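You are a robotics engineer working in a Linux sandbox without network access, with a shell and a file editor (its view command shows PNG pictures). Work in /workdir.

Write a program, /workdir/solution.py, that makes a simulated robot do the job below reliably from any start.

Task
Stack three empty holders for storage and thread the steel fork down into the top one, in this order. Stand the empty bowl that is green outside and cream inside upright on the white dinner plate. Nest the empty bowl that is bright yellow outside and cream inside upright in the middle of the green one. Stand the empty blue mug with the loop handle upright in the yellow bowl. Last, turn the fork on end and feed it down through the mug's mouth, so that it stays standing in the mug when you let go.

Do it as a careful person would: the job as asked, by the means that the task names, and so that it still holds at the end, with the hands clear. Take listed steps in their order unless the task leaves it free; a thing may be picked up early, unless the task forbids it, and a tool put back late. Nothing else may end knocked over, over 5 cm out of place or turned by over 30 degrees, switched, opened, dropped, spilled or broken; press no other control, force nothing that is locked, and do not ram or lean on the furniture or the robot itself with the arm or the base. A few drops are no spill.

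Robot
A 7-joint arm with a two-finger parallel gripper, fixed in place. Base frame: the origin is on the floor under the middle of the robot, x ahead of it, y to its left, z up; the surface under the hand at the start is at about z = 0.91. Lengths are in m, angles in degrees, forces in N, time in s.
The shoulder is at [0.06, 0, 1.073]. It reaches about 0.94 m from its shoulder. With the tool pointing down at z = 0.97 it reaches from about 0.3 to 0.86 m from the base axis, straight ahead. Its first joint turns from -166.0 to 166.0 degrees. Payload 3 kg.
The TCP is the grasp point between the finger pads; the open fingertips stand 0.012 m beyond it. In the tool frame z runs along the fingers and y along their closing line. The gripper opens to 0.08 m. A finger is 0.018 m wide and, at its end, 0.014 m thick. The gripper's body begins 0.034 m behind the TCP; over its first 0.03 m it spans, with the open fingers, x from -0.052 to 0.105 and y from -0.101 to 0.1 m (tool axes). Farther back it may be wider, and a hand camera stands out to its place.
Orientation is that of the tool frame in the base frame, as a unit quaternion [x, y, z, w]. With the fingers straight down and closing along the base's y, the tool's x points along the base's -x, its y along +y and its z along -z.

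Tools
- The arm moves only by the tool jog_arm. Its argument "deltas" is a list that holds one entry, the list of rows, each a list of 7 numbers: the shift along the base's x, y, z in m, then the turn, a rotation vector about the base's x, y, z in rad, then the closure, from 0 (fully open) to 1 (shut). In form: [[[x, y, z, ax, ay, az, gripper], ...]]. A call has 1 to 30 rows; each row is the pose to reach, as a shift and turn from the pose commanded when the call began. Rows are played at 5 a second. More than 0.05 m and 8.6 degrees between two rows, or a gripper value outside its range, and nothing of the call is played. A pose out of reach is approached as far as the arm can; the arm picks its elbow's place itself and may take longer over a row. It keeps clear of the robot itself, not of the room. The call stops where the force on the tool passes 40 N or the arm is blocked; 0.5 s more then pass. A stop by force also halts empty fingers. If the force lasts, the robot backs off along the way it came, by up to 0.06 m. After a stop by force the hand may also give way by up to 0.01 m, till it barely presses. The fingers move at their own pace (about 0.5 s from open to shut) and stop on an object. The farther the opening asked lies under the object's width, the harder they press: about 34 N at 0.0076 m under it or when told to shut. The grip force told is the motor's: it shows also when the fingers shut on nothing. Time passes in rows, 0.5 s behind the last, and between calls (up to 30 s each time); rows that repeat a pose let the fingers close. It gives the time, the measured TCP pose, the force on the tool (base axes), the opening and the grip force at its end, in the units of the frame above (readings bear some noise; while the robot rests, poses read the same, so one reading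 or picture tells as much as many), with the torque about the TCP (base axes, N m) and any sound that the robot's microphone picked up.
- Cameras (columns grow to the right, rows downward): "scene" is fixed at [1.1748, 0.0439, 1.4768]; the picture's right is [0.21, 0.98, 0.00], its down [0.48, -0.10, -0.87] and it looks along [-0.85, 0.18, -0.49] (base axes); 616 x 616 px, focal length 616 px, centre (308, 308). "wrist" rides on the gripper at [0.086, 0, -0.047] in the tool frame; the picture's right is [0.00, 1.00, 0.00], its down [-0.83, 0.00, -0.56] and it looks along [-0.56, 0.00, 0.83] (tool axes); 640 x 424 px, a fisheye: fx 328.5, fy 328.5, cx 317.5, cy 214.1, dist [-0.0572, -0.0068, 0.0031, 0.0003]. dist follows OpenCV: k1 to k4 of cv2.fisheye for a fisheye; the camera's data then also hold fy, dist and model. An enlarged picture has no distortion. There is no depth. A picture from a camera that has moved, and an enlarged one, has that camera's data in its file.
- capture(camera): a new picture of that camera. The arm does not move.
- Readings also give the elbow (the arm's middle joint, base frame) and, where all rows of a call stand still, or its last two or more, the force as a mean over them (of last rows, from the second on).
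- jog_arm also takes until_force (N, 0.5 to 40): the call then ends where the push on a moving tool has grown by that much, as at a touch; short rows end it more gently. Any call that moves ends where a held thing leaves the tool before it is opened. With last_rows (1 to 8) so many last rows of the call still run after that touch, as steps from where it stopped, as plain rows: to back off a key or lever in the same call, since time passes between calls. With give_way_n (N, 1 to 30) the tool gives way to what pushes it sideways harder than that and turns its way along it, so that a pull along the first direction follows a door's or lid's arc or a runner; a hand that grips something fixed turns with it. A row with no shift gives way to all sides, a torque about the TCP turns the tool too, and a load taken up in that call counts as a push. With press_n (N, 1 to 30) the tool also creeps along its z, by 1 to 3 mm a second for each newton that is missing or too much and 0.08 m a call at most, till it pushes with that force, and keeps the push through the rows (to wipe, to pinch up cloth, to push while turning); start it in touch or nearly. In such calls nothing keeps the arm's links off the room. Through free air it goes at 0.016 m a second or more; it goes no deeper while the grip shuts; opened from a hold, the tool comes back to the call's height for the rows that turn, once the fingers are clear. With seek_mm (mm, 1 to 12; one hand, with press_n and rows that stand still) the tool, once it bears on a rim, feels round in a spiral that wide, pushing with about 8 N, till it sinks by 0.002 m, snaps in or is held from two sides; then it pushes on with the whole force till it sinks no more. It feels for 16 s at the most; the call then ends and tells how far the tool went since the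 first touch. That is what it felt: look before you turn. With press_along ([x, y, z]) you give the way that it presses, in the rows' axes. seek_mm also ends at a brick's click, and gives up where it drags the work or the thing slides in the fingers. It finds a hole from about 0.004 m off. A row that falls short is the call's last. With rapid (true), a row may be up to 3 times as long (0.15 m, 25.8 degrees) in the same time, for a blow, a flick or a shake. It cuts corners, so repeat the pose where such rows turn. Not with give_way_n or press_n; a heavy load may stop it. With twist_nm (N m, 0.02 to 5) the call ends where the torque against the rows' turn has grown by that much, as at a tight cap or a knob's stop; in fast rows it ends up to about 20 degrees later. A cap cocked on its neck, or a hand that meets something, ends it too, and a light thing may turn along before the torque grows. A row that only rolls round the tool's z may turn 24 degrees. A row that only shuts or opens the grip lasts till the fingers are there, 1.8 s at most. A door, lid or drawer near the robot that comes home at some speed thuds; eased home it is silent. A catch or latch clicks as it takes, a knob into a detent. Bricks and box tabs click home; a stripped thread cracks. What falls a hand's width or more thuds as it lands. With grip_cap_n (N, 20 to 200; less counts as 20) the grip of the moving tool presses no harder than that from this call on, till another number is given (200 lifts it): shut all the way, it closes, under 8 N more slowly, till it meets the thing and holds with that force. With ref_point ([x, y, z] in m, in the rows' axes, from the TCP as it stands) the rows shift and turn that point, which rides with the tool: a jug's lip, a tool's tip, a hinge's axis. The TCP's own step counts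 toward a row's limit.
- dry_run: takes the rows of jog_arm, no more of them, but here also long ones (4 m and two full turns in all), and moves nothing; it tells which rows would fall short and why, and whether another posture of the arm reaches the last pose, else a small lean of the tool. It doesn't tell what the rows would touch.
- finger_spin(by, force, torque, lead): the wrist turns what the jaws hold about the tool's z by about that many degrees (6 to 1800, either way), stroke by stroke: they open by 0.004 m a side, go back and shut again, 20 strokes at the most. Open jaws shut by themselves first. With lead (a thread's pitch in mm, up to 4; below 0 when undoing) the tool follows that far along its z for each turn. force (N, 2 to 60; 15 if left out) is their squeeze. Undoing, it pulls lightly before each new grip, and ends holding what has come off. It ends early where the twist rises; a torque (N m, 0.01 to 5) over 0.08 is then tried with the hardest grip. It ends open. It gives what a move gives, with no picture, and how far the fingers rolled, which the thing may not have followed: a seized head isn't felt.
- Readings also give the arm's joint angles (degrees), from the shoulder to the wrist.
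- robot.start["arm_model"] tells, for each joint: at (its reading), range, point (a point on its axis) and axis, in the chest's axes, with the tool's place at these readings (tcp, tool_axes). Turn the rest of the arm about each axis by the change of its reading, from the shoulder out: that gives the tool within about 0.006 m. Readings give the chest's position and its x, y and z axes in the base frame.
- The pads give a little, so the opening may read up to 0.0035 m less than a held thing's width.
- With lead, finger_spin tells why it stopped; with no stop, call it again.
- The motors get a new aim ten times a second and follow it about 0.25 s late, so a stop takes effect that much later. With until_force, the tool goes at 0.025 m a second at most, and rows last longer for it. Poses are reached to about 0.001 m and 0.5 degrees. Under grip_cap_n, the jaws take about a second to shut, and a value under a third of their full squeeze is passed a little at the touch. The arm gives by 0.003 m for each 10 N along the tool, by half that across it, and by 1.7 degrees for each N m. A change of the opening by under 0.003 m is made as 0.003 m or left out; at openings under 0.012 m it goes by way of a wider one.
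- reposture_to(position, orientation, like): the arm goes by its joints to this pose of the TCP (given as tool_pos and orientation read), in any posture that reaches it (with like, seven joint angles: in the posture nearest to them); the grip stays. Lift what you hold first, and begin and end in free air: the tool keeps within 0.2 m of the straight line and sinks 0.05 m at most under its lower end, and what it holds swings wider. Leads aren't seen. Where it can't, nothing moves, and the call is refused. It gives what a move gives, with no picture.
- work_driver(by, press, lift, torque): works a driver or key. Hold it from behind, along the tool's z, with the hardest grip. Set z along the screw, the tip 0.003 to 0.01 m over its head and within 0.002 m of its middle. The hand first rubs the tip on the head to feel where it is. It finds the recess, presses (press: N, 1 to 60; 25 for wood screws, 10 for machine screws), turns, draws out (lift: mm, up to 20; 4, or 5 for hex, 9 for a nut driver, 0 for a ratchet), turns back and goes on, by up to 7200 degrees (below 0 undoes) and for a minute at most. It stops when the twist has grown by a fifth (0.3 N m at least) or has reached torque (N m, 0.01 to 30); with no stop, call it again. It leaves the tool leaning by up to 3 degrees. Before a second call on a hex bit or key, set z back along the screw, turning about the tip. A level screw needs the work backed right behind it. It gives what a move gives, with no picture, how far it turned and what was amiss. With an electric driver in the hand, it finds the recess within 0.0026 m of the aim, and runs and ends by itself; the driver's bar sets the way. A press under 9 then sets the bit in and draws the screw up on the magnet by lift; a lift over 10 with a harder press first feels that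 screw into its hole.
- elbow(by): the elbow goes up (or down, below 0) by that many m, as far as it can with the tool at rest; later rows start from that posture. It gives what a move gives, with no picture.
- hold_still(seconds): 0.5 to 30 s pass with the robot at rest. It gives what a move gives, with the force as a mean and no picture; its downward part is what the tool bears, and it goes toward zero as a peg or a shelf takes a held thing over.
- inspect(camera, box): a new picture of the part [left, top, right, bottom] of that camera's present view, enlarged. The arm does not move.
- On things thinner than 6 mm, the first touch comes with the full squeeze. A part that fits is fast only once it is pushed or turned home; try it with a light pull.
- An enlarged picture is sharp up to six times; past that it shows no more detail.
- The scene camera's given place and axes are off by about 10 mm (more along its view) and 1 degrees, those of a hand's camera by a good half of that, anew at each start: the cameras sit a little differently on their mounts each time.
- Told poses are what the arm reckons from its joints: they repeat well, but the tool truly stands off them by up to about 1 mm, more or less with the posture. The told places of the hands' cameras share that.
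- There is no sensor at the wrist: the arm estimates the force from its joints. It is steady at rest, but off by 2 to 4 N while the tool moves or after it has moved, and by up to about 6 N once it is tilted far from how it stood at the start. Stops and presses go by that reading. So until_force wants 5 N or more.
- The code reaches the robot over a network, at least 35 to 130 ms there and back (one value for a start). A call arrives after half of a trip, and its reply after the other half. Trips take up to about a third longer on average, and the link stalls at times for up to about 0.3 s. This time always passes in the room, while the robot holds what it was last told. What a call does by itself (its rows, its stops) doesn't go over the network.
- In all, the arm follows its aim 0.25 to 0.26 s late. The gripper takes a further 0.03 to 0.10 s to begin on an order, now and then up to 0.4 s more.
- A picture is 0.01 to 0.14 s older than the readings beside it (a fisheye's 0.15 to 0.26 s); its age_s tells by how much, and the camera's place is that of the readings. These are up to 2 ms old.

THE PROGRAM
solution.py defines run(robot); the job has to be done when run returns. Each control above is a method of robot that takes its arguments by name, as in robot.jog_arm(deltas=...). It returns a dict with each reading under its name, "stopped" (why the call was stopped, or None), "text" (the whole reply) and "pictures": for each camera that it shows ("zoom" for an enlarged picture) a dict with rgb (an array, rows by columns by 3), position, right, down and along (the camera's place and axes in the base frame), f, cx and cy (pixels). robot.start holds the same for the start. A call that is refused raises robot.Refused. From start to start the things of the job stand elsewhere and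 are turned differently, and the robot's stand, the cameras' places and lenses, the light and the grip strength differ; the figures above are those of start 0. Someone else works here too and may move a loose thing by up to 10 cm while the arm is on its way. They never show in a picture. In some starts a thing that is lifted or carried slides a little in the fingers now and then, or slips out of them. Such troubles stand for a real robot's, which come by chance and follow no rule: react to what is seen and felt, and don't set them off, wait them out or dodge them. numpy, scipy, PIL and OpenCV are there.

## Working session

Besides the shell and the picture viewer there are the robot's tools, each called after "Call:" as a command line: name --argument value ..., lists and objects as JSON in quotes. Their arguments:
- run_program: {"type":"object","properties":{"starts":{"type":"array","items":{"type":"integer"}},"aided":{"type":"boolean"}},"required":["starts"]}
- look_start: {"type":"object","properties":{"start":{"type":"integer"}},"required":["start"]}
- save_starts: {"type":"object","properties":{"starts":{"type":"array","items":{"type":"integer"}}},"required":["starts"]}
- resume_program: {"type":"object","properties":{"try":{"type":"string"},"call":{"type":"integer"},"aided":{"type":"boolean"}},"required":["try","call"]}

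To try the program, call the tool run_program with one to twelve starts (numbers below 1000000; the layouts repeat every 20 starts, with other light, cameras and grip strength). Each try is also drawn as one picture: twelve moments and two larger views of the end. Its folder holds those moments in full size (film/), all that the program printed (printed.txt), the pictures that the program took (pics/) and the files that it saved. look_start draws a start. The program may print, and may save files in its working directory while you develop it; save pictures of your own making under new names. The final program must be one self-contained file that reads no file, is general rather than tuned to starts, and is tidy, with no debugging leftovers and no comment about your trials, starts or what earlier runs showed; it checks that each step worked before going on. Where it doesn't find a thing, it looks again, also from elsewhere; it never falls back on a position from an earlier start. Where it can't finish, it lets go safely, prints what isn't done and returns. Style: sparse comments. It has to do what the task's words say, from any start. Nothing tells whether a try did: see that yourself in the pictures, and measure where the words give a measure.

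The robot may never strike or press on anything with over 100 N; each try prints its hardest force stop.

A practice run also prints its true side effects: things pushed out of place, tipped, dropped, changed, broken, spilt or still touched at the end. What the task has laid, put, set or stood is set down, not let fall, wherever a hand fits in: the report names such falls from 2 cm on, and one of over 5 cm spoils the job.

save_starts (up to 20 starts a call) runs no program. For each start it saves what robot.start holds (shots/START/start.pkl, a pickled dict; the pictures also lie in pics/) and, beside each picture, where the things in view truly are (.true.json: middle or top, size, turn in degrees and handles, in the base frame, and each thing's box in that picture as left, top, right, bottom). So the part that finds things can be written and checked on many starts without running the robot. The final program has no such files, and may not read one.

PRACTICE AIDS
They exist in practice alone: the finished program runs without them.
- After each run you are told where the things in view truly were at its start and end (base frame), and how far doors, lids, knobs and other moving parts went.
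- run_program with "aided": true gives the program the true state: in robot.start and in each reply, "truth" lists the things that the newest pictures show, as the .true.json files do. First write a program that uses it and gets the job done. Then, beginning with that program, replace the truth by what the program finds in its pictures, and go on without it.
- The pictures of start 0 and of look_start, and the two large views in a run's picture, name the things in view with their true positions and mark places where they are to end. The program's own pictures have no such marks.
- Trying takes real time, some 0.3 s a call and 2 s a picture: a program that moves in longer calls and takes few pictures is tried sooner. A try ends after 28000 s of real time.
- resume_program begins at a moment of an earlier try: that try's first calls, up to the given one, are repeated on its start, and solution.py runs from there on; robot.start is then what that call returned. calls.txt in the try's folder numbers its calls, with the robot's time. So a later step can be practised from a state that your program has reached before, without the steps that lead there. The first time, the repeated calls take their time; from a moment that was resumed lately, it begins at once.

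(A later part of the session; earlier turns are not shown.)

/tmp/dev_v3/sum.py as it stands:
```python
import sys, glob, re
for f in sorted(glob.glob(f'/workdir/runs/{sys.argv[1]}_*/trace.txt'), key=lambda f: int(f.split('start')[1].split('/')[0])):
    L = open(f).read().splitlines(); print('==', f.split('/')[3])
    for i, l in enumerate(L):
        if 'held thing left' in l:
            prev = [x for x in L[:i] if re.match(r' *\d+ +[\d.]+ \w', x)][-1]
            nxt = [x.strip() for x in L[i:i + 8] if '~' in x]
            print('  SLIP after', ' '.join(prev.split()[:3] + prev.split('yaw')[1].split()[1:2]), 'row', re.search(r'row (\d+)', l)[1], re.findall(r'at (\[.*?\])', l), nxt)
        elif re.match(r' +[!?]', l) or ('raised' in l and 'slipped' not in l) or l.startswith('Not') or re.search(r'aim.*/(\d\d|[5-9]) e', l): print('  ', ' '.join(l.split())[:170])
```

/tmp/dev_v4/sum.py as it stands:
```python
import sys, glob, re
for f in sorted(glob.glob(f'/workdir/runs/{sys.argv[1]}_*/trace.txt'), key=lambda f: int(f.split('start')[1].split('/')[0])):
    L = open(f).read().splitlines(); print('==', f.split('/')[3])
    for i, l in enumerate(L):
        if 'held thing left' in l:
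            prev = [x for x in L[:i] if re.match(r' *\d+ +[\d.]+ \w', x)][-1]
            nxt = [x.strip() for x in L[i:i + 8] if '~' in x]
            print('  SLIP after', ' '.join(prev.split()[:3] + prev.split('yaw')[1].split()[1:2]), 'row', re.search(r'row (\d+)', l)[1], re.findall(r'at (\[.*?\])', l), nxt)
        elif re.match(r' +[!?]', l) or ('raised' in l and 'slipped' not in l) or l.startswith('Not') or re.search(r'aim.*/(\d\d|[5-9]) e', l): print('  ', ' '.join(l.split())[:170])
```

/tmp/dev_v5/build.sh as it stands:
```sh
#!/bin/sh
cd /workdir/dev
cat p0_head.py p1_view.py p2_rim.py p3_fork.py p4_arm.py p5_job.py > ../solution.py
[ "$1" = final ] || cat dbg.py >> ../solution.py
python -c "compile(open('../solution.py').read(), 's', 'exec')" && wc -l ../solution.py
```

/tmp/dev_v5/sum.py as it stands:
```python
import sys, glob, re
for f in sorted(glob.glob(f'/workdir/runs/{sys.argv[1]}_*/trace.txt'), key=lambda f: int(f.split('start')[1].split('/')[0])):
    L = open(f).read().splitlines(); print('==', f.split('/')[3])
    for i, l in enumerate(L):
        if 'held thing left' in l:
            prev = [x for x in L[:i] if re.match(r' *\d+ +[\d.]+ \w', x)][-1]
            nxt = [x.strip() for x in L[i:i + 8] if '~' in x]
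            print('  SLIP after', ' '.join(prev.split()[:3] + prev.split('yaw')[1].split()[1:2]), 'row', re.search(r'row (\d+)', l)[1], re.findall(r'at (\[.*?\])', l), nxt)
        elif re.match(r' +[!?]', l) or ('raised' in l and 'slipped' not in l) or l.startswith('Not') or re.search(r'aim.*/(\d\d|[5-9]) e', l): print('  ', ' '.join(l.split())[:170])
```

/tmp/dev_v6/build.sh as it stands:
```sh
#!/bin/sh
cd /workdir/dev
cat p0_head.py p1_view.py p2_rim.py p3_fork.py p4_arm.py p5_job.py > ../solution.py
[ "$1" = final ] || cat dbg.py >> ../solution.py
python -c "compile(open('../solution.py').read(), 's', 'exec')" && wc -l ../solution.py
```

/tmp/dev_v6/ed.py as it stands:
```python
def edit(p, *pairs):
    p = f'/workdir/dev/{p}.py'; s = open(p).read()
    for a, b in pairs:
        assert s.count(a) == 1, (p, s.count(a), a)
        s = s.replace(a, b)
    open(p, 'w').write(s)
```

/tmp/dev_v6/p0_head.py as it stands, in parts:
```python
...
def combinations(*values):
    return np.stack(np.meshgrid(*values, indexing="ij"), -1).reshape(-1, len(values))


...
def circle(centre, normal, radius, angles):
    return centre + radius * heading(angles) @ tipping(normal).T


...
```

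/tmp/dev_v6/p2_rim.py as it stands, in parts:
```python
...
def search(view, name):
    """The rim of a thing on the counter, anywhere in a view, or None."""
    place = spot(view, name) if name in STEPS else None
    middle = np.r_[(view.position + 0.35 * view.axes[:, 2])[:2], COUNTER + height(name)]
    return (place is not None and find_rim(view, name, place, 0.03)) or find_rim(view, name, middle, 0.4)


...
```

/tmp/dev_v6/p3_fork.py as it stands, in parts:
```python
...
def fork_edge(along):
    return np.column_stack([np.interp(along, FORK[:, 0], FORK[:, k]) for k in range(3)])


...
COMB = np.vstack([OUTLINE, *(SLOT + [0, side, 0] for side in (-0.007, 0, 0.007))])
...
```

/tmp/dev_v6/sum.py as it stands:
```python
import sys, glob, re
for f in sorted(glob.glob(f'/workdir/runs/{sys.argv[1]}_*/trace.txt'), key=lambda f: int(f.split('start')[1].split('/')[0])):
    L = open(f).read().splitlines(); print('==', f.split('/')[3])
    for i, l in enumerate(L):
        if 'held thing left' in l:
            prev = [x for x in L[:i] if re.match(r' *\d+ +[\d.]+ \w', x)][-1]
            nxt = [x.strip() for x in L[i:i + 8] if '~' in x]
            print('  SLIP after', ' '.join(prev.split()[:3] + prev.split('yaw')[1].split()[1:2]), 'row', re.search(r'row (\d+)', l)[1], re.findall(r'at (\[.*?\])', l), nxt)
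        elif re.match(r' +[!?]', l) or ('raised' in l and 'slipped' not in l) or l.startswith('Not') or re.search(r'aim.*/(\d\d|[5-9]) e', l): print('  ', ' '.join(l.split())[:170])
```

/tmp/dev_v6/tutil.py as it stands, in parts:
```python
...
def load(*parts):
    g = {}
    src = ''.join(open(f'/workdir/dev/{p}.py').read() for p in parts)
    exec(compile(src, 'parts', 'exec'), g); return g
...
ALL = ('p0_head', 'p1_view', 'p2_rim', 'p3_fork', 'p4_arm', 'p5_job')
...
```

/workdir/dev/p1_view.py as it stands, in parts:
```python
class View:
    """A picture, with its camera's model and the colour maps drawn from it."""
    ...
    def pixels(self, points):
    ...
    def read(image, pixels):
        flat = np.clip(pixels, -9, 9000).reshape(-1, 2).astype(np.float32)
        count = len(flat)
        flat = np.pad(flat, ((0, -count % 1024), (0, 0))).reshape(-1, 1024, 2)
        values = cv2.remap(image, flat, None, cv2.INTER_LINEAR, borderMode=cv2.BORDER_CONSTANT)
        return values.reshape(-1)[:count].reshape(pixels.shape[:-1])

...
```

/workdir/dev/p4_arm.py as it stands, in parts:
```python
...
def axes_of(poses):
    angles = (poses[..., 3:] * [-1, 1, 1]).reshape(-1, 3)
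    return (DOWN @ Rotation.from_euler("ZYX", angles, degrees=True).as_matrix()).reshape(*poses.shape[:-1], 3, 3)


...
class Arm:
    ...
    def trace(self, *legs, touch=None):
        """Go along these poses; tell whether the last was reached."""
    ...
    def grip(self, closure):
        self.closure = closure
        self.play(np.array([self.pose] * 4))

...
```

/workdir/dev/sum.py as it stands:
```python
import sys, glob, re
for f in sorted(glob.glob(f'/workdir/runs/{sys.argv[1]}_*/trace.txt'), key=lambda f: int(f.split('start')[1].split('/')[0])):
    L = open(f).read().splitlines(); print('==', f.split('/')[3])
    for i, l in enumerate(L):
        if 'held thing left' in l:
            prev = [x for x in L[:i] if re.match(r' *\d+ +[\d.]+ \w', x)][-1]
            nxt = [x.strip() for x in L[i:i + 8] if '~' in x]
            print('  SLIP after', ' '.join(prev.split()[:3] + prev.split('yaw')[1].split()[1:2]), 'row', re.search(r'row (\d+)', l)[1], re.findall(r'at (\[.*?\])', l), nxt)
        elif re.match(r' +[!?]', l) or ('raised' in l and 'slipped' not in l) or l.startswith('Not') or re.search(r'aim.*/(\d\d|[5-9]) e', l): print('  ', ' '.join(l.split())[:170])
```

```bash
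cd /workdir/dev && cat > /tmp/e.py <<'E'
import sys; sys.path.insert(0,'/workdir/dev')
from ed import edit
edit('p5_job',
('''# Grips on the fork: camera towards the tines (1) or the handle (-1), pitch, roll, place along it
STANDING_GRIPS = np.array([(1, 35, 0, -0.05), (1, 30, 0, -0.045)])
FETCHING_GRIPS = np.vstack([combinations([1, -1], [0, 15, 28], [0], [-0.065, -0.045, -0.025, 0, 0.065]),
                            combinations([1, -1], [0, 15], [-11, 11], [-0.005])])
''','''# Grips on the fork: camera towards the tines (1) or the handle (-1), pitch, place along it
STANDING_GRIPS = np.array([(1, 35, -0.05), (1, 30, -0.045)])
FETCHING_GRIPS = combinations([1, -1], [0, 15, 28], [-0.065, -0.045, -0.025, 0, 0.06, 0.075])
'''),
('side, pitch, roll, along = grip','side, pitch, along = grip'),
('- middle), pitch, roll]\n    tips = combinations([-0.009, 0.009], [-0.027, 0.027], [0.012]) @','- middle), pitch, 0]\n    tips = combinations([-0.009, 0.009], [0], [0.012]) @'),
('(np.abs(poses - pose)[:, 3:] < [25, 90, 8]).all(1)','(np.abs(poses[:, 3] - pose[3]) < 25)'),
('fork_edge([grip[3]])','fork_edge(grip[2:])'),
('np.abs(FETCHING_GRIPS) @ [0, 0, 0.07, 8]','8 * np.abs(FETCHING_GRIPS[:, 2])'))
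edit('dbg',("np.round(c[:30].reshape(6, 5), 1).tolist(), np.round(c[30:], 1))","np.round(c.reshape(6, 6), 1).tolist())"))
E
python /tmp/e.py; sh build.sh; diff /tmp/dev_v6/p5_job.py p5_job.py
```

```text
1520 ../solution.py
7,10c7,9
< # Grips on the fork: camera towards the tines (1) or the handle (-1), pitch, roll, place along it
< STANDING_GRIPS = np.array([(1, 35, 0, -0.05), (1, 30, 0, -0.045)])
< FETCHING_GRIPS = np.vstack([combinations([1, -1], [0, 15, 28], [0], [-0.05, -0.025, 0]),
<                             combinations([1, -1], [0, 15], [-11, 11], [-0.005])])
---
> # Grips on the fork: camera towards the tines (1) or the handle (-1), pitch, place along it
> STANDING_GRIPS = np.array([(1, 35, -0.05), (1, 30, -0.045)])
> FETCHING_GRIPS = combinations([1, -1], [0, 15, 28], [-0.065, -0.045, -0.025, 0, 0.06, 0.075])
38c37
<     side, pitch, roll, along = grip
---
>     side, pitch, along = grip
41,42c40,41
<     pose = np.r_[place, middle + wrap(bearing(-side * fork.axes[:, 0]) - middle), pitch, roll]
<     tips = combinations([-0.009, 0.009], [-0.027, 0.027], [0.012]) @ axes_of(pose).T
---
>     pose = np.r_[place, middle + wrap(bearing(-side * fork.axes[:, 0]) - middle), pitch, 0]
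>     tips = combinations([-0.009, 0.009], [0], [0.012]) @ axes_of(pose).T
49c48
<         self.mount, self.front, self.clutter = np.zeros(6), None, None
---
>         self.mount, self.front, self.clutter, self.charted = np.zeros(6), None, None, []
112a112,115
>         self.chart(views)
> 
>     def chart(self, views):
>         """Add these views to the map of what else stands on the counter."""
114c117,118
<         self.clutter = map_clutter(views, known, self.front)
---
>         self.charted += [view.without(*known) for view in views]
>         self.clutter = map_clutter(self.charted, self.front)
284,285c288,289
<         if arm.closure > EASED:
<             arm.grip(EASED)
---
>         if arm.closure == SHUT:
>             arm.grip(min(EASED, closure_for(arm.width + 0.01)))
422,423c426,427
<         arm = self.arm
<         arm.closure = 0.6
---
>         arm, width = self.arm, 2 * fork_edge(grip[2:])[0, 1]
>         arm.closure = min(0.6, closure_for(width + 0.018))
432c436
<         self.close_on("fork", 0.015)
---
>         self.close_on("fork", width + 0.008)
500c504,505
<             self.pick_fork(self.plan_fork(FETCHING_GRIPS, np.abs(FETCHING_GRIPS) @ [0, 0, 0.025, 8])[0])
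---
>             self.chart(self.circle_round(self.fork.origin, *[(0.33, 0)] * 3))
>             self.pick_fork(self.plan_fork(FETCHING_GRIPS, 8 * np.abs(FETCHING_GRIPS[:, 2]))[0])
```

Call:
run_program --starts '[355,475,342,362,382,349,369,389,347,367,350,370]' --aided true

```text
start 355: the program ran to its end; ended at 273 s after 125 calls; force stops 0; side effects: none; picture: runs/052_start355/film.png
truly, at the start (base frame, m): cereal bowl middle [0.424, 0.632, 0.944], turned -64.0 degrees; dinner plate middle [0.528, 0.394, 0.922], turned -45.0 degrees; cereal bowl middle [0.669, 0.103, 0.944], turned 133.0 degrees; mug middle [0.262, 0.512, 0.957], turned -35.0 degrees; fork middle [0.21, 0.783, 0.921], turned 141.0 degrees
truly, at the end (base frame, m): cereal bowl middle [0.528, 0.394, 0.95], turned -67.0 degrees; dinner plate middle [0.528, 0.394, 0.922], turned -45.0 degrees; cereal bowl middle [0.525, 0.395, 0.975], turned 128.0 degrees; mug middle [0.537, 0.389, 1.001], turned -34.0 degrees; fork middle [0.548, 0.395, 1.041], turned 173.0 degrees
truly, parts that move: top worktop unit drawer slides from 0 (shut) to 475 (open) mm: 0 at the start, 0 to 0 on the way, 0 at the end; left pan cupboard door turns from 0 (shut) to 108 (open) degrees: 0 at the start, 0 to 0 on the way, 0 at the end

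cpu 39

start 475: the program ran to its end; ended at 269 s after 122 calls; force stops 0; side effects: none; picture: runs/052_start475/film.png
truly, at the start (base frame, m): cereal bowl middle [0.424, 0.632, 0.944], turned -64.0 degrees; dinner plate middle [0.528, 0.394, 0.922], turned -45.0 degrees; cereal bowl middle [0.669, 0.103, 0.944], turned 133.0 degrees; mug middle [0.262, 0.512, 0.957], turned -35.0 degrees; fork middle [0.21, 0.783, 0.921], turned 141.0 degrees
truly, at the end (base frame, m): cereal bowl middle [0.529, 0.395, 0.95], turned -68.0 degrees; dinner plate middle [0.528, 0.394, 0.922], turned -45.0 degrees; cereal bowl middle [0.526, 0.394, 0.975], turned 129.0 degrees; mug middle [0.535, 0.388, 1.001], turned -38.0 degrees; fork middle [0.554, 0.396, 1.041], turned 165.0 degrees
truly, parts that move: top worktop unit drawer slides from 0 (shut) to 475 (open) mm: 0 at the start, 0 to 0 on the way, 0 at the end; left pan cupboard door turns from 0 (shut) to 108 (open) degrees: 0 at the start, 0 to 0 on the way, 0 at the end

cpu 38

start 342: the program ran to its end; ended at 406 s after 182 calls; force stops 0; side effects: none; picture: runs/052_start342/film.png
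truly, at the start (base frame, m): cereal bowl middle [0.361, 0.632, 0.944], turned -133.0 degrees; dinner plate middle [0.457, 0.303, 0.922], turned -43.0 degrees; cereal bowl middle [0.627, 0.097, 0.944], turned 4.0 degrees; mug middle [0.18, 0.545, 0.957], turned 133.0 degrees; fork middle [0.173, 0.774, 0.921], turned -32.0 degrees
truly, at the end (base frame, m): cereal bowl middle [0.456, 0.305, 0.95], turned -116.0 degrees; dinner plate middle [0.458, 0.303, 0.922], turned -43.0 degrees; cereal bowl middle [0.456, 0.306, 0.975], turned -1.0 degrees; mug middle [0.45, 0.317, 1.001], turned 120.0 degrees; fork middle [0.433, 0.314, 1.04], turned -25.0 degrees
truly, parts that move: top worktop unit drawer slides from 0 (shut) to 475 (open) mm: 0 at the start, 0 to 0 on the way, 0 at the end; left pan cupboard door turns from 0 (shut) to 108 (open) degrees: 0 at the start, 0 to 0 on the way, 0 at the end
Trying again: the fork would not go in; Trying again: the fork would not go in
cpu 51

start 362: the program ran to its end; ended at 296 s after 128 calls; force stops 0; side effects: none; picture: runs/052_start362/film.png
truly, at the start (base frame, m): cereal bowl middle [0.36, 0.632, 0.944], turned -133.0 degrees; dinner plate middle [0.457, 0.304, 0.922], turned -43.0 degrees; cereal bowl middle [0.627, 0.097, 0.944], turned 4.0 degrees; mug middle [0.18, 0.545, 0.957], turned 133.0 degrees; fork middle [0.173, 0.774, 0.921], turned -32.0 degrees
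truly, at the end (base frame, m): cereal bowl middle [0.458, 0.305, 0.95], turned -131.0 degrees; dinner plate middle [0.457, 0.304, 0.922], turned -43.0 degrees; cereal bowl middle [0.458, 0.308, 0.975], turned 4.0 degrees; mug middle [0.452, 0.318, 1.001], turned 123.0 degrees; fork middle [0.44, 0.321, 1.041], turned -40.0 degrees
truly, parts that move: top worktop unit drawer slides from 0 (shut) to 475 (open) mm: 0 at the start, 0 to 0 on the way, 0 at the end

cpu 44

start 382: the program ran to its end; ended at 300 s after 138 calls; force stops 0; side effects: none; picture: runs/052_start382/film.png
truly, at the start (base frame, m): cereal bowl middle [0.361, 0.632, 0.944], turned -133.0 degrees; dinner plate middle [0.457, 0.303, 0.922], turned -43.0 degrees; cereal bowl middle [0.627, 0.097, 0.944], turned 4.0 degrees; mug middle [0.18, 0.545, 0.957], turned 133.0 degrees; fork middle [0.173, 0.774, 0.921], turned -32.0 degrees
truly, at the end (base frame, m): cereal bowl middle [0.458, 0.302, 0.95], turned -177.0 degrees; dinner plate middle [0.458, 0.303, 0.922], turned -43.0 degrees; cereal bowl middle [0.459, 0.299, 0.975], turned 28.0 degrees; mug middle [0.451, 0.309, 1.001], turned 128.0 degrees; fork middle [0.439, 0.308, 1.041], turned -32.0 degrees
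Trying again: the green bowl is no longer where it was
cpu 45

start 349: the program ran to its end; ended at 301 s after 145 calls; force stops 0; side effects: none; picture: runs/052_start349/film.png
truly, at the start (base frame, m): cereal bowl middle [0.385, 0.561, 0.944], turned 143.0 degrees; dinner plate middle [0.554, 0.387, 0.922], turned -140.0 degrees; cereal bowl middle [0.691, 0.159, 0.944], turned -45.0 degrees; mug middle [0.217, 0.46, 0.957], turned 95.0 degrees; fork middle [0.188, 0.74, 0.921], turned -34.0 degrees
truly, at the end (base frame, m): cereal bowl middle [0.554, 0.386, 0.95], turned 139.0 degrees; dinner plate middle [0.554, 0.387, 0.922], turned -140.0 degrees; cereal bowl middle [0.551, 0.385, 0.975], turned -31.0 degrees; mug middle [0.548, 0.396, 1.002], turned 102.0 degrees; fork middle [0.536, 0.4, 1.042], turned -56.0 degrees
Trying again: the green bowl is no longer where it was; Trying again: the load slipped out of the fingers
cpu 41

start 369: the program ran to its end; ended at 264 s after 119 calls; force stops 0; side effects: none; picture: runs/052_start369/film.png
truly, at the start (base frame, m): cereal bowl middle [0.385, 0.561, 0.944], turned 143.0 degrees; dinner plate middle [0.554, 0.387, 0.922], turned -140.0 degrees; cereal bowl middle [0.691, 0.159, 0.944], turned -45.0 degrees; mug middle [0.217, 0.46, 0.957], turned 95.0 degrees; fork middle [0.188, 0.74, 0.921], turned -34.0 degrees
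truly, at the end (base frame, m): cereal bowl middle [0.553, 0.389, 0.95], turned 139.0 degrees; dinner plate middle [0.554, 0.387, 0.922], turned -140.0 degrees; cereal bowl middle [0.553, 0.388, 0.975], turned -37.0 degrees; mug middle [0.549, 0.4, 1.001], turned 99.0 degrees; fork middle [0.537, 0.405, 1.041], turned -55.0 degrees
truly, parts that move: top worktop unit drawer slides from 0 (shut) to 475 (open) mm: 0 at the start, 0 to 0 on the way, 0 at the end; second worktop unit drawer slides from 0 (shut) to 475 (open) mm: 0 at the start, 0 to 0 on the way, 0 at the end

cpu 38

start 389: the program ran to its end; ended at 334 s after 163 calls; force stops 0; side effects: none; picture: runs/052_start389/film.png
truly, at the start (base frame, m): cereal bowl middle [0.385, 0.561, 0.944], turned 143.0 degrees; dinner plate middle [0.554, 0.387, 0.922], turned -140.0 degrees; cereal bowl middle [0.691, 0.159, 0.944], turned -45.0 degrees; mug middle [0.217, 0.46, 0.957], turned 95.0 degrees; fork middle [0.188, 0.74, 0.921], turned -34.0 degrees
truly, at the end (base frame, m): cereal bowl middle [0.553, 0.39, 0.95], turned 125.0 degrees; dinner plate middle [0.554, 0.387, 0.922], turned -140.0 degrees; cereal bowl middle [0.551, 0.388, 0.975], turned -35.0 degrees; mug middle [0.549, 0.399, 1.002], turned 93.0 degrees; fork middle [0.535, 0.404, 1.042], turned -54.0 degrees
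truly, parts that move: top worktop unit drawer slides from 0 (shut) to 475 (open) mm: 0 at the start, 0 to 0 on the way, 0 at the end; second worktop unit drawer slides from 0 (shut) to 475 (open) mm: 0 at the start, 0 to 0 on the way, 0 at the end; left pan cupboard door turns from 0 (shut) to 108 (open) degrees: 0 at the start, 0 to 0 on the way, 0 at the end
Trying again: the mug is no longer where it was; Trying again: the load slipped out of the fingers
cpu 45

start 347: the program ran to its end; ended at 235 s after 113 calls; force stops 0; side effects: none; picture: runs/052_start347/film.png
truly, at the start (base frame, m): cereal bowl middle [0.412, 0.53, 0.944], turned -49.0 degrees; dinner plate middle [0.528, 0.252, 0.922], turned -45.0 degrees; cereal bowl middle [0.658, 0.017, 0.944], turned -48.0 degrees; mug middle [0.304, 0.382, 0.957], turned -88.0 degrees; fork middle [0.139, 0.507, 0.921], turned 60.0 degrees
truly, at the end (base frame, m): cereal bowl middle [0.528, 0.254, 0.95], turned -65.0 degrees; dinner plate middle [0.528, 0.252, 0.922], turned -45.0 degrees; cereal bowl middle [0.526, 0.254, 0.975], turned -56.0 degrees; mug middle [0.525, 0.241, 1.001], turned -93.0 degrees; fork middle [0.504, 0.249, 1.042], turned 26.0 degrees
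Trying again: the load slipped out of the fingers
cpu 40

start 367: the program ran to its end; ended at 223 s after 102 calls; force stops 0; side effects: none; picture: runs/052_start367/film.png
truly, at the start (base frame, m): cereal bowl middle [0.412, 0.53, 0.944], turned -49.0 degrees; dinner plate middle [0.528, 0.252, 0.922], turned -45.0 degrees; cereal bowl middle [0.658, 0.017, 0.944], turned -48.0 degrees; mug middle [0.304, 0.382, 0.957], turned -88.0 degrees; fork middle [0.139, 0.507, 0.921], turned 60.0 degrees; cheese bowl middle [0.346, 0.714, 0.946], turned -45.0 degrees
truly, at the end (base frame, m): cereal bowl middle [0.528, 0.256, 0.95], turned -50.0 degrees; dinner plate middle [0.528, 0.252, 0.922], turned -45.0 degrees; cereal bowl middle [0.528, 0.26, 0.975], turned -50.0 degrees; mug middle [0.531, 0.248, 1.002], turned -80.0 degrees; fork middle [0.503, 0.255, 1.041], turned 25.0 degrees

cpu 39

start 350: the program ran to its end; ended at 232 s after 103 calls; force stops 0; side effects: none; picture: runs/052_start350/film.png
truly, at the start (base frame, m): cereal bowl middle [0.41, 0.543, 0.944], turned 144.0 degrees; dinner plate middle [0.539, 0.265, 0.922], turned 136.0 degrees; cereal bowl middle [0.72, 0.068, 0.944], turned 8.0 degrees; mug middle [0.248, 0.412, 0.957], turned -148.0 degrees; fork middle [0.128, 0.565, 0.921], turned 29.0 degrees
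truly, at the end (base frame, m): cereal bowl middle [0.54, 0.267, 0.95], turned 132.0 degrees; dinner plate middle [0.539, 0.265, 0.922], turned 136.0 degrees; cereal bowl middle [0.54, 0.263, 0.975], turned 9.0 degrees; mug middle [0.53, 0.257, 1.002], turned -144.0 degrees; fork middle [0.52, 0.256, 1.043], turned 31.0 degrees; ramekin middle [0.817, 0.287, 0.939], turned -45.0 degrees
truly, parts that move: top worktop unit drawer slides from 0 (shut) to 475 (open) mm: 0 at the start, 0 to 0 on the way, 0 at the end

cpu 36

start 370: the program ran to its end; ended at 235 s after 107 calls; force stops 0; side effects: none; picture: runs/052_start370/film.png
truly, at the start (base frame, m): cereal bowl middle [0.41, 0.543, 0.944], turned 144.0 degrees; dinner plate middle [0.54, 0.265, 0.922], turned 136.0 degrees; cereal bowl middle [0.72, 0.068, 0.944], turned 8.0 degrees; mug middle [0.248, 0.412, 0.957], turned -148.0 degrees; fork middle [0.128, 0.565, 0.921], turned 29.0 degrees
truly, at the end (base frame, m): cereal bowl middle [0.539, 0.267, 0.95], turned 108.0 degrees; dinner plate middle [0.54, 0.265, 0.922], turned 136.0 degrees; cereal bowl middle [0.538, 0.265, 0.975], turned 12.0 degrees; mug middle [0.528, 0.259, 1.002], turned -152.0 degrees; fork middle [0.519, 0.255, 1.041], turned 27.0 degrees; ramekin middle [0.817, 0.286, 0.939], turned -45.0 degrees
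Trying again: the green bowl is no longer where it was
cpu 38
```

```bash
cd /workdir && python dev/sum.py 052; for s in 355 475 342 362 382 349 369 389 347 367 350 370; do echo == $s; grep -E -A3 "crowd" runs/052_start$s/trace.txt | cut -c1-290; done; echo; sed -n '/seek_fork/,$p' runs/052_start342/trace.txt | cut -c1-200
```

```text
== 052_start342
   121 279.6 stand_fork raised Blocked('the fork would not go in')
   148 335.0 stand_fork raised Blocked('the fork would not go in')
== 052_start347
  SLIP after 23 68.5 pick green row 9 ['[0.4398, 0.4597, 1.0534]'] ['~ green moved [ 0.025 -0.063  0.   ] tilt 0']
== 052_start349
   21 68.4 pick raised Trouble('the green bowl is no longer where it was')
  SLIP after 32 86.1 pick green row 10 ['[0.3859, 0.5383, 1.0842]'] ['~ green moved [ 0.096 -0.052 -0.001] tilt 0']
== 052_start350
== 052_start355
== 052_start362
== 052_start367
== 052_start369
== 052_start370
   19 63.5 pick raised Trouble('the green bowl is no longer where it was')
== 052_start382
   24 76.3 pick raised Trouble('the green bowl is no longer where it was')
== 052_start389
   60 135.8 pick raised Trouble('the mug is no longer where it was')
  SLIP after 97 208.5 pick_fork fork row 5 ['[0.1673, 0.7493, 0.9785]'] []
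  SLIP after 132 277.0 check_fork fork row 5 ['[0.1995, 0.598, 0.9682]'] ['~ fork moved [-0.005  0.004  0.   ] tilt 0']
== 052_start475
   63 143.7 aim w 0.0056 yaw 147 mug sup 0.00 tilt 1/5 e [ 3. -0. -1.] h 3 | yellow sup 1.00 tilt 0/0 e [-1. 0. 0.] |
== 355
      crowd [[3.6, 3.4, 3.2, 2.8, 0.1, 0.6], [3.4, 3.6, 3.4, 3.0, 0.2, 0.2], [3.2, 3.6, 3.6, 3.3, 0.6, 0.1], [3.6, 3.4, 3.2, 2.8, 0.1, 0.6], [3.5, 3.3, 2.9, 2.2, 0.1, 0.5], [3.4, 3.1, 2.7, 1.2, 0.2, 0.3]]
      cost 1.36 extra 0.72
 83  182.2 plan_fork ([1.0, 28.0, 0.075], 1.36) w 0.0197 yaw -79 
 90  199.9 pick_fork  w 0.0233 yaw -118  fork sc 0.40 hold [-74.   0. -20.] ang 28.1 e [-1.  3. -0.] yaw 0 tilt 0/0 |
== 475
      crowd [[3.5, 3.5, 3.2, 2.8, 0.1, 0.5], [3.5, 3.5, 3.5, 3.0, 0.3, 0.2], [3.3, 3.5, 3.6, 3.3, 0.7, 0.1], [3.5, 3.5, 3.2, 2.8, 0.1, 0.5], [3.5, 3.4, 2.9, 2.4, 0.1, 0.8], [3.5, 3.2, 2.7, 1.4, 0.4, 0.6]]
      cost 1.30 extra 0.73
 80  175.6 plan_fork ([1.0, 28.0, 0.075], 1.3) w 0.0195 yaw -79 
 87  193.4 pick_fork  w 0.0231 yaw -120  fork sc 0.46 hold [-73.   0. -22.] ang 27.9 e [-5.  3. -0.] yaw -1 tilt 0/0 |
== 342
      crowd [[1.5, 0.9, 0.9, 3.1, 4.5, 4.8], [0.4, 1.2, 0.4, 2.8, 4.0, 4.5], [0.6, 0.6, 0.6, 2.5, 3.7, 4.2], [1.5, 0.8, 0.8, 3.0, 4.5, 4.8], [1.7, 0.5, 2.5, 3.4, 4.6, 4.9], [1.6, 1.8, 3.1, 3.8, 4.7, 4.9]]
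      cost 1.58 extra 0.89
 85  192.2 plan_fork ([-1.0, 15.0, -0.045], 1.58) w 0.0204 yaw 194 
 94  220.7 pick_fork  w 0.0088 yaw -113  fork sc 0.64 hold [-48.  -0.   3.] ang -165.0 e [ 5. -3. -0.] yaw -0 tilt 0/0 |
== 362
      crowd [[1.5, 1.0, 0.6, 3.1, 4.5, 4.9], [0.4, 0.9, 0.3, 2.6, 4.0, 4.6], [0.7, 0.4, 0.6, 2.3, 3.7, 4.2], [1.5, 1.0, 0.5, 2.9, 4.6, 5.0], [1.8, 0.5, 1.6, 3.3, 4.8, 5.0], [1.9, 0.9, 3.0, 3.7, 4.9, 5.0]]
      cost 1.39 extra 0.83
 85  194.0 plan_fork ([-1.0, 15.0, -0.045], 1.39) w 0.0196 yaw 194 
 94  222.1 pick_fork  w 0.0089 yaw -112  fork sc 0.59 hold [-47.  -0.   3.] ang -165.1 e [ 3. -2. -0.] yaw 0 tilt 0/0 |
== 382
      crowd [[1.3, 0.6, 0.7, 2.4, 4.2, 4.6], [0.6, 0.4, 0.6, 2.4, 3.9, 4.3], [0.4, 0.3, 0.5, 2.5, 3.7, 4.1], [1.3, 0.4, 0.6, 2.3, 4.3, 4.6], [1.6, 0.2, 1.3, 3.2, 4.5, 5.0], [1.1, 1.0, 2.9, 3.7, 4.8, 4.9]]
      cost 0.96 extra 0.54
 97  209.4 plan_fork ([-1.0, 15.0, -0.045], 0.96) w 0.0199 yaw -94 
104  225.9 pick_fork  w 0.0087 yaw -112  fork sc 0.56 hold [-47.  -0.   3.] ang -164.7 e [ 2. -3. -0.] yaw 0 tilt 0/0 |
== 349
      crowd [[1.2, 1.8, 0.2, 2.0, 3.8, 4.3], [0.5, 1.2, 0.6, 1.4, 3.3, 3.8], [1.1, 0.5, 1.0, 1.1, 3.1, 3.5], [1.2, 1.8, 0.2, 2.0, 3.8, 4.3], [2.1, 0.9, 0.8, 3.0, 4.2, 4.3], [2.4, 0.6, 2.3, 3.1, 4.3, 4.4]]
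104  216.0 plan_fork ([1.0, 0.0, -0.025], 0.53) w 0.0197 yaw -80 
111  236.4 pick_fork  w 0.0077 yaw 68  fork sc 0.52 hold [25.  0. 13.] ang 0.1 e [ 1. -4. -0.] yaw -0 tilt 0/0 |
      route [5 8 8 5]
== 369
      crowd [[0.5, 1.2, 0.1, 0.8, 3.4, 3.5], [0.0, 0.4, 0.2, 0.8, 3.0, 3.4], [0.3, 0.1, 0.3, 0.9, 2.6, 3.1], [0.5, 1.2, 0.1, 0.8, 3.4, 3.5], [1.3, 0.8, 0.1, 2.1, 3.5, 3.7], [2.3, 0.5, 0.6, 2.7, 3.7, 3.9]]
 79  177.5 plan_fork ([1.0, 0.0, -0.025], 0.44) w 0.0203 yaw -79 
 86  198.2 pick_fork  w 0.008 yaw 68  fork sc 0.41 hold [25.  0. 13.] ang -0.1 e [ 3. -4. -0.] yaw -1 tilt 0/0 |
      route [4 7 7 4]
== 389
      crowd [[1.1, 1.8, 0.2, 1.6, 3.6, 3.9], [0.2, 0.9, 0.6, 1.3, 3.1, 3.6], [0.4, 0.3, 0.9, 1.2, 2.8, 3.2], [1.1, 1.8, 0.2, 1.6, 3.6, 3.9], [2.3, 0.9, 0.2, 2.2, 3.9, 4.0], [2.4, 0.6, 1.1, 2.9, 4.0, 4.1]]
 90  188.2 plan_fork ([1.0, 0.0, -0.025], 0.52) w 0.0203 yaw -79 
 97  208.5 pick_fork  w 0.0081 yaw 68  fork sc 0.43 hold [25.  0. 15.] ang -0.3 e [ 0. -3. -0.] yaw -0 tilt 0/0 |
      route [ 6  9 11  9  6]
--
      crowd [[0.8, 0.9, 0.0, 1.3, 3.3, 3.6], [0.1, 0.6, 0.1, 0.9, 2.8, 3.3], [0.4, 0.2, 0.2, 0.9, 1.7, 2.9], [0.8, 0.9, 0.0, 1.3, 3.3, 3.6], [2.1, 0.6, 0.1, 1.5, 3.5, 3.6], [2.2, 0.5, 0.8, 2.2, 3.6, 3.8]]
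109  226.6 plan_fork ([1.0, 0.0, -0.025], 0.38) w 0.02 yaw -80 
116  246.6 pick_fork  w 0.0081 yaw 68  fork sc 0.46 hold [25.  0. 15.] ang 0.1 e [ 1. -4. -0.] yaw 0 tilt 0/0 |
      route [ 5  8 11  8  5]
== 347
== 367
== 350
== 370

 79  180.2 seek_fork  w 0.0204 yaw -0  fork sc 0.66 e [ 1. -2. -0.] yaw 0 tilt 0/0 |
      cost 72.25 extra 0.79
 79  180.2 plan_fork ([1.0, 30.0, -0.045], 72.25) w 0.0204 yaw -0 
      crowd [[1.5, 0.9, 0.9, 3.1, 4.5, 4.8], [0.4, 1.2, 0.4, 2.8, 4.0, 4.5], [0.6, 0.6, 0.6, 2.5, 3.7, 4.2], [1.5, 0.8, 0.8, 3.0, 4.5, 4.8], [1.7, 0.5, 2.5, 3.4, 4.6, 4.9], [1.6, 1.8, 3.1, 3.8, 4.7, 4
      cost 1.58 extra 0.89
 85  192.2 plan_fork ([-1.0, 15.0, -0.045], 1.58) w 0.0204 yaw 194 
 94  220.7 pick_fork  w 0.0088 yaw -113  fork sc 0.64 hold [-48.  -0.   3.] ang -165.0 e [ 5. -3. -0.] yaw -0 tilt 0/0 |
      route [15 12  9  6]
100  234.2 put_back  w 0.0199 yaw -77 
100  234.2 fork_stands False w 0.0199 yaw -77  mug sup 1.00 tilt 9/7 e [-6. -1.  0.] h 0 | yellow sup 0.74 tilt 0/0 e [-0.  2.  0.] |
      ~ fork moved [ 0.009 -0.12   0.   ] tilt 0
102  236.3 seek_fork  w 0.0199 yaw -72  fork sc 0.67 e [ 0.  2. -0.] yaw 0 tilt 0/0 |
102  236.3 plan_fork ([1.0, 30.0, -0.045], 0.2) w 0.0199 yaw -72 
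110  258.9 pick_fork  w 0.0088 yaw 102  fork sc 0.72 hold [31.  0. 36.] ang 29.8 e [-1.  1. -0.] yaw 0 tilt 0/0 |
111  258.9 check_fork 4.08163210995001e-15 w 0.0088 yaw 102  fork sc 0.69 hold [31.  2. 37.] ang 29.8 e [-0. -0. -0.] yaw 0 tilt 0/0 |
      route [4]
114  264.1 check_fork 0.9999873061091592 w 0.0088 yaw 104  fork sc 0.67 hold [32.  1. 36.] ang 28.8 e [-1. -1.  0.] yaw -0 tilt 1/0 |
116  270.6 check_fork 1.4980227772708123e-14 w 0.0088 yaw 147  fork sc 0.69 hold [32.  2. 36.] ang 28.8 e [0. 0. 1.] yaw 2 tilt 68/69 |
117  270.6 glance [0.44  0.3   1.048] w 0.0088 yaw 147 
121  279.6 check_fork 17.999048586118942 w 0.0088 yaw 147  fork sc 0.48 hold [22.  1. 47.] ang 46.8 e [-15.  -3.  -5.] yaw -14 tilt 86/67 |
121  279.6 stand_fork raised Blocked('the fork would not go in')
Trying again: the fork would not go in
      route [13 13 13 12  9  6  3  0 -3 -6]
128  298.2 put_back  w 0.0197 yaw 131 
128  298.2 fork_stands False w 0.0197 yaw 131  mug sup 1.00 tilt 9/5 e [-7. -2.  0.] h 0 | yellow sup 0.74 tilt 0/0 e [-0.  2.  0.] |
      ~ fork moved [-0.154  0.273 -0.128] tilt 0
130  300.0 seek_fork  w 0.0197 yaw 133  fork sc 0.69 e [ 2.  5. -0.] yaw -0 tilt 0/0 |
130  300.0 plan_fork ([1.0, 30.0, -0.045], 0.0) w 0.0197 yaw 133 
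137  315.0 pick_fork  w 0.0087 yaw 132  fork sc 0.69 hold [31.  0. 37.] ang 30.1 e [ 2.  4. -0.] yaw -0 tilt 0/0 |
138  315.0 check_fork 4.52778126496759e-15 w 0.0087 yaw 132  fork sc 0.65 hold [31.  0. 36.] ang 30.1 e [ 2.  4. -0.] yaw 0 tilt 0/0 |
      route [4]
141  320.3 check_fork 9.09431918811155e-16 w 0.0087 yaw 133  fork sc 0.67 hold [31.  0. 36.] ang 30.1 e [ 2.  3. -0.] yaw 0 tilt 0/0 |
143  326.0 check_fork 7.567043548799034e-15 w 0.0087 yaw 180  fork sc 0.71 hold [31.  1. 36.] ang 30.1 e [ 3.  3. -1.] yaw 1 tilt 68/68 |
144  326.0 glance [0.45  0.3   1.048] w 0.0087 yaw 180 
148  335.0 check_fork 23.999672370467184 w 0.0087 yaw 179  fork sc 0.51 hold [17.  2. 50.] ang 54.1 e [-18. -13.  -7.] yaw -169 tilt 92/68 |
148  335.0 stand_fork raised Blocked('the fork would not go in')
Trying again: the fork would not go in
      route [14 14 14 13 11  8  5  2 -1 -4 -7]
155  353.9 put_back  w 0.0197 yaw 131 
155  353.9 fork_stands False w 0.0197 yaw 131  mug sup 1.00 tilt 9/5 e [-7. -2.  0.] h 0 | yellow sup 0.74 tilt 0/0 e [-0.  2.  0.] |
      ~ fork moved [-0.16   0.288 -0.129] tilt 0
157  355.7 seek_fork  w 0.0197 yaw 133  fork sc 0.68 e [ 1.  4. -0.] yaw 0 tilt 0/0 |
157  355.7 plan_fork ([1.0, 30.0, -0.045], 0.0) w 0.0197 yaw 133 
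164  371.0 pick_fork  w 0.0088 yaw 132  fork sc 0.68 hold [31. -0. 36.] ang 29.9 e [ 0.  2. -0.] yaw 1 tilt 0/0 |
165  371.0 check_fork 6.003505314978796e-15 w 0.0088 yaw 132  fork sc 0.66 hold [32.  0. 36.] ang 29.9 e [1. 3. 1.] yaw 0 tilt 0/0 |
      route [4]
168  376.2 check_fork 0.9999873061091401 w 0.0088 yaw 133  fork sc 0.67 hold [32.  0. 35.] ang 28.9 e [0. 3. 1.] yaw -0 tilt 1/0 |
170  381.8 check_fork 5.606469786557368e-15 w 0.0088 yaw 115  fork sc 0.52 hold [32.  0. 35.] ang 28.9 e [ 2. -4.  1.] yaw 2 tilt 68/69 |
171  381.8 glance [0.45  0.3   1.048] w 0.0088 yaw 115 
175  390.7 check_fork 1.9998984128971782 w 0.0088 yaw 115  fork sc 0.52 hold [32.  0. 35.] ang 28.9 e [ 0. -2.  0.] yaw 4 tilt 68/65 |
178  395.8 stand_fork  w 0.0197 yaw 120 
      ~ fork moved [ 0.    -0.008 -0.008] tilt 58
      standing score 0.62
182  405.4 fork_stands True w 0.0197 yaw 16  mug sup 0.98 tilt 0/6 e [-5. -1. -0.] h -8 | yellow sup 0.68 tilt 14/0 e [-1.  1.  5.] |
```

```bash
cd /workdir/dev && cat tutil.py | head -40; cat > t54.py <<'E'
import sys, pickle; sys.path.insert(0,'/workdir/dev')
from tutil import *
G = load(*ALL); globals().update(G)
L=pickle.load(open('/workdir/runs/052_start342/log.pkl','rb'))
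ims=[]
for e in L:
    if e['n'] in (121,148,175):
        v=View(e['pic'],e['mount']); im=np.ascontiguousarray(v.rgb.copy()); A=axes_of(e['pose']); o=e['pose'][:3]+A@e['hold'][0]; ax=A@e['hold'][1]
        big=cv2.resize(im,None,fx=3,fy=3,interpolation=cv2.INTER_CUBIC)
        for p in v.pixels(o+COMB@ax.T)[::2]: cv2.circle(big,tuple((p*3+1).astype(int)),1,(255,0,0),-1)
        ims.append(big[:1000,700:1200])
cv2.imwrite('/tmp/b.png',np.hstack(ims)[...,::-1])
E
python t54.py
```

```text
import json, pickle, numpy as np
def load(*parts):
    g = {}
    src = ''.join(open(f'/workdir/dev/{p}.py').read() for p in parts)
    exec(compile(src, 'parts', 'exec'), g); return g
def truth0(s):
    T = json.load(open(f'/workdir/shots/{s % 20}/pics/000_scene.true.json'))['things']
    o = {}
    for n, t in zip(['green', 'plate', 'yellow', 'mug', 'fork'], T):
        c = np.array(t['centre']); c[2] = t['foot_top_z'][1]
        if n == 'mug':
            a = np.radians(t['yaw']); c[:2] -= 0.0187 * np.array([np.cos(a), np.sin(a)])
        o[n] = c; o[n + '_yaw'] = t['yaw']
    return o
ALL = ('p0_head', 'p1_view', 'p2_rim', 'p3_fork', 'p4_arm', 'p5_job')
class FakeRobot:
    def __init__(s, k): s.start = pickle.load(open(f'/workdir/shots/{k % 20}/start.pkl', 'rb'))
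def set_arm(G, arm, x):
    arm.pose = x['pose']; arm.position = x['pose'][:3]; arm.axes = G['axes_of'](x['pose']); arm.width = x['w']
def view_of(G, arm, x, mount=None):
    set_arm(G, arm, x); return G['View'](x['pic'], x['mount'] if mount is None else mount, arm.fingers())
def start_of(f): return int(f.split('start')[1].split('/')[0])
```

View /tmp/b.png

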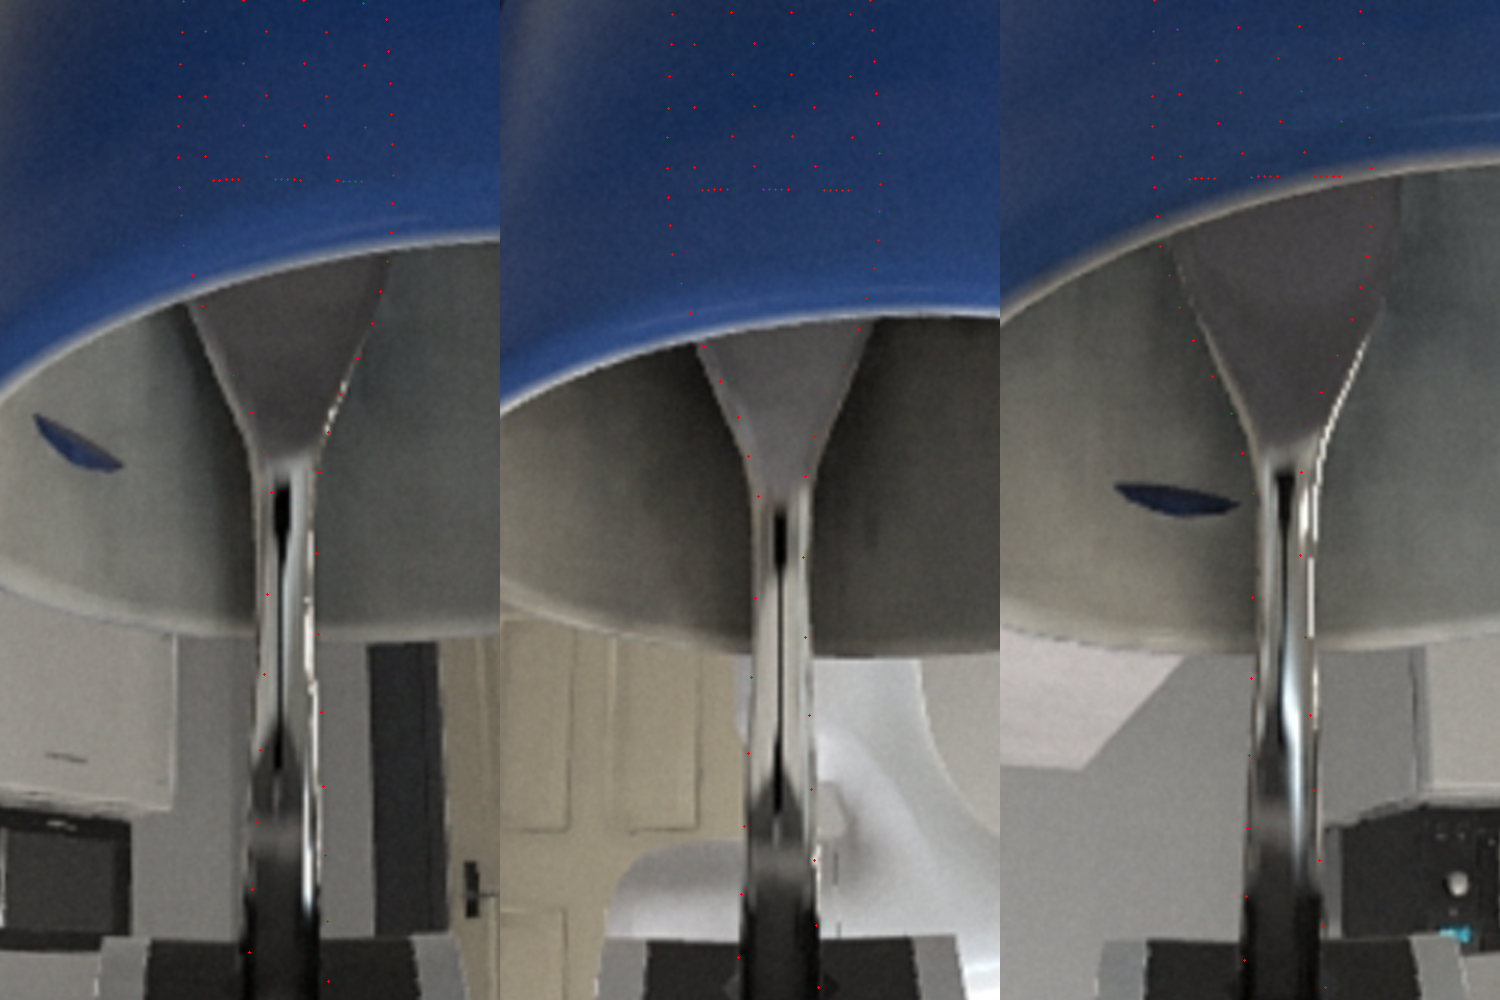

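```bash
cd /workdir && python - <<'E'
import glob,re,collections
rows=[]
for f in sorted(glob.glob('runs/*/trace.txt')):
    if int(f[5:8])<34: continue
    L=open(f).read().splitlines()
    for i,l in enumerate(L):
        if ' check_fork ' in l and i+1<len(L) and 'stand_fork' in ' '.join(L[i+1:i+3]) and 'glance' in ' '.join(L[i-3:i]):
            m=re.search(r'check_fork (\S+) .*sc ([\d.]+).* ang (\S+)(?:.*tilt (\d+)/(\d+))?',l)
            if m: rows.append((f[5:-10],round(float(m[1])),m[2],m[3],m[4],m[5]))
print(len(rows), collections.Counter(r[1] for r in rows))
for r in rows:
    if r[1]>5 or (r[5] and abs(int(r[5])-68)>6): print(r)
E
```

```text
60 Counter({1: 15, 0: 12, 2: 5, 5: 5, -6: 2, -2: 2, 48: 2, 24: 2, 45: 2, 3: 2, -15: 1, -13: 1, -5: 1, 59: 1, -7: 1, -3: 1, 47: 1, 6: 1, 18: 1, 9: 1, 4: 1})
('037_start92', 59, '0.50', '88.1', '127', '67')
('038_start84', 48, '0.66', '1.6', '20', '23')
('038_start87', 24, '0.63', '22.1', '44', '45')
('038_start92', 47, '0.68', '13.8', '21', '22')
('038_start93', 48, '0.51', '8.0', '20', '22')
('038_start96', 45, '0.70', '10.4', '23', '24')
('038_start97', 45, '0.49', '6.0', '23', '24')
('044_start123', 6, '0.66', '24.0', '62', '64')
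('052_start342', 18, '0.48', '46.8', '86', '67')
('052_start342', 24, '0.51', '54.1', '92', '68')
('052_start362', 9, '0.62', '24.9', '59', '64')
```

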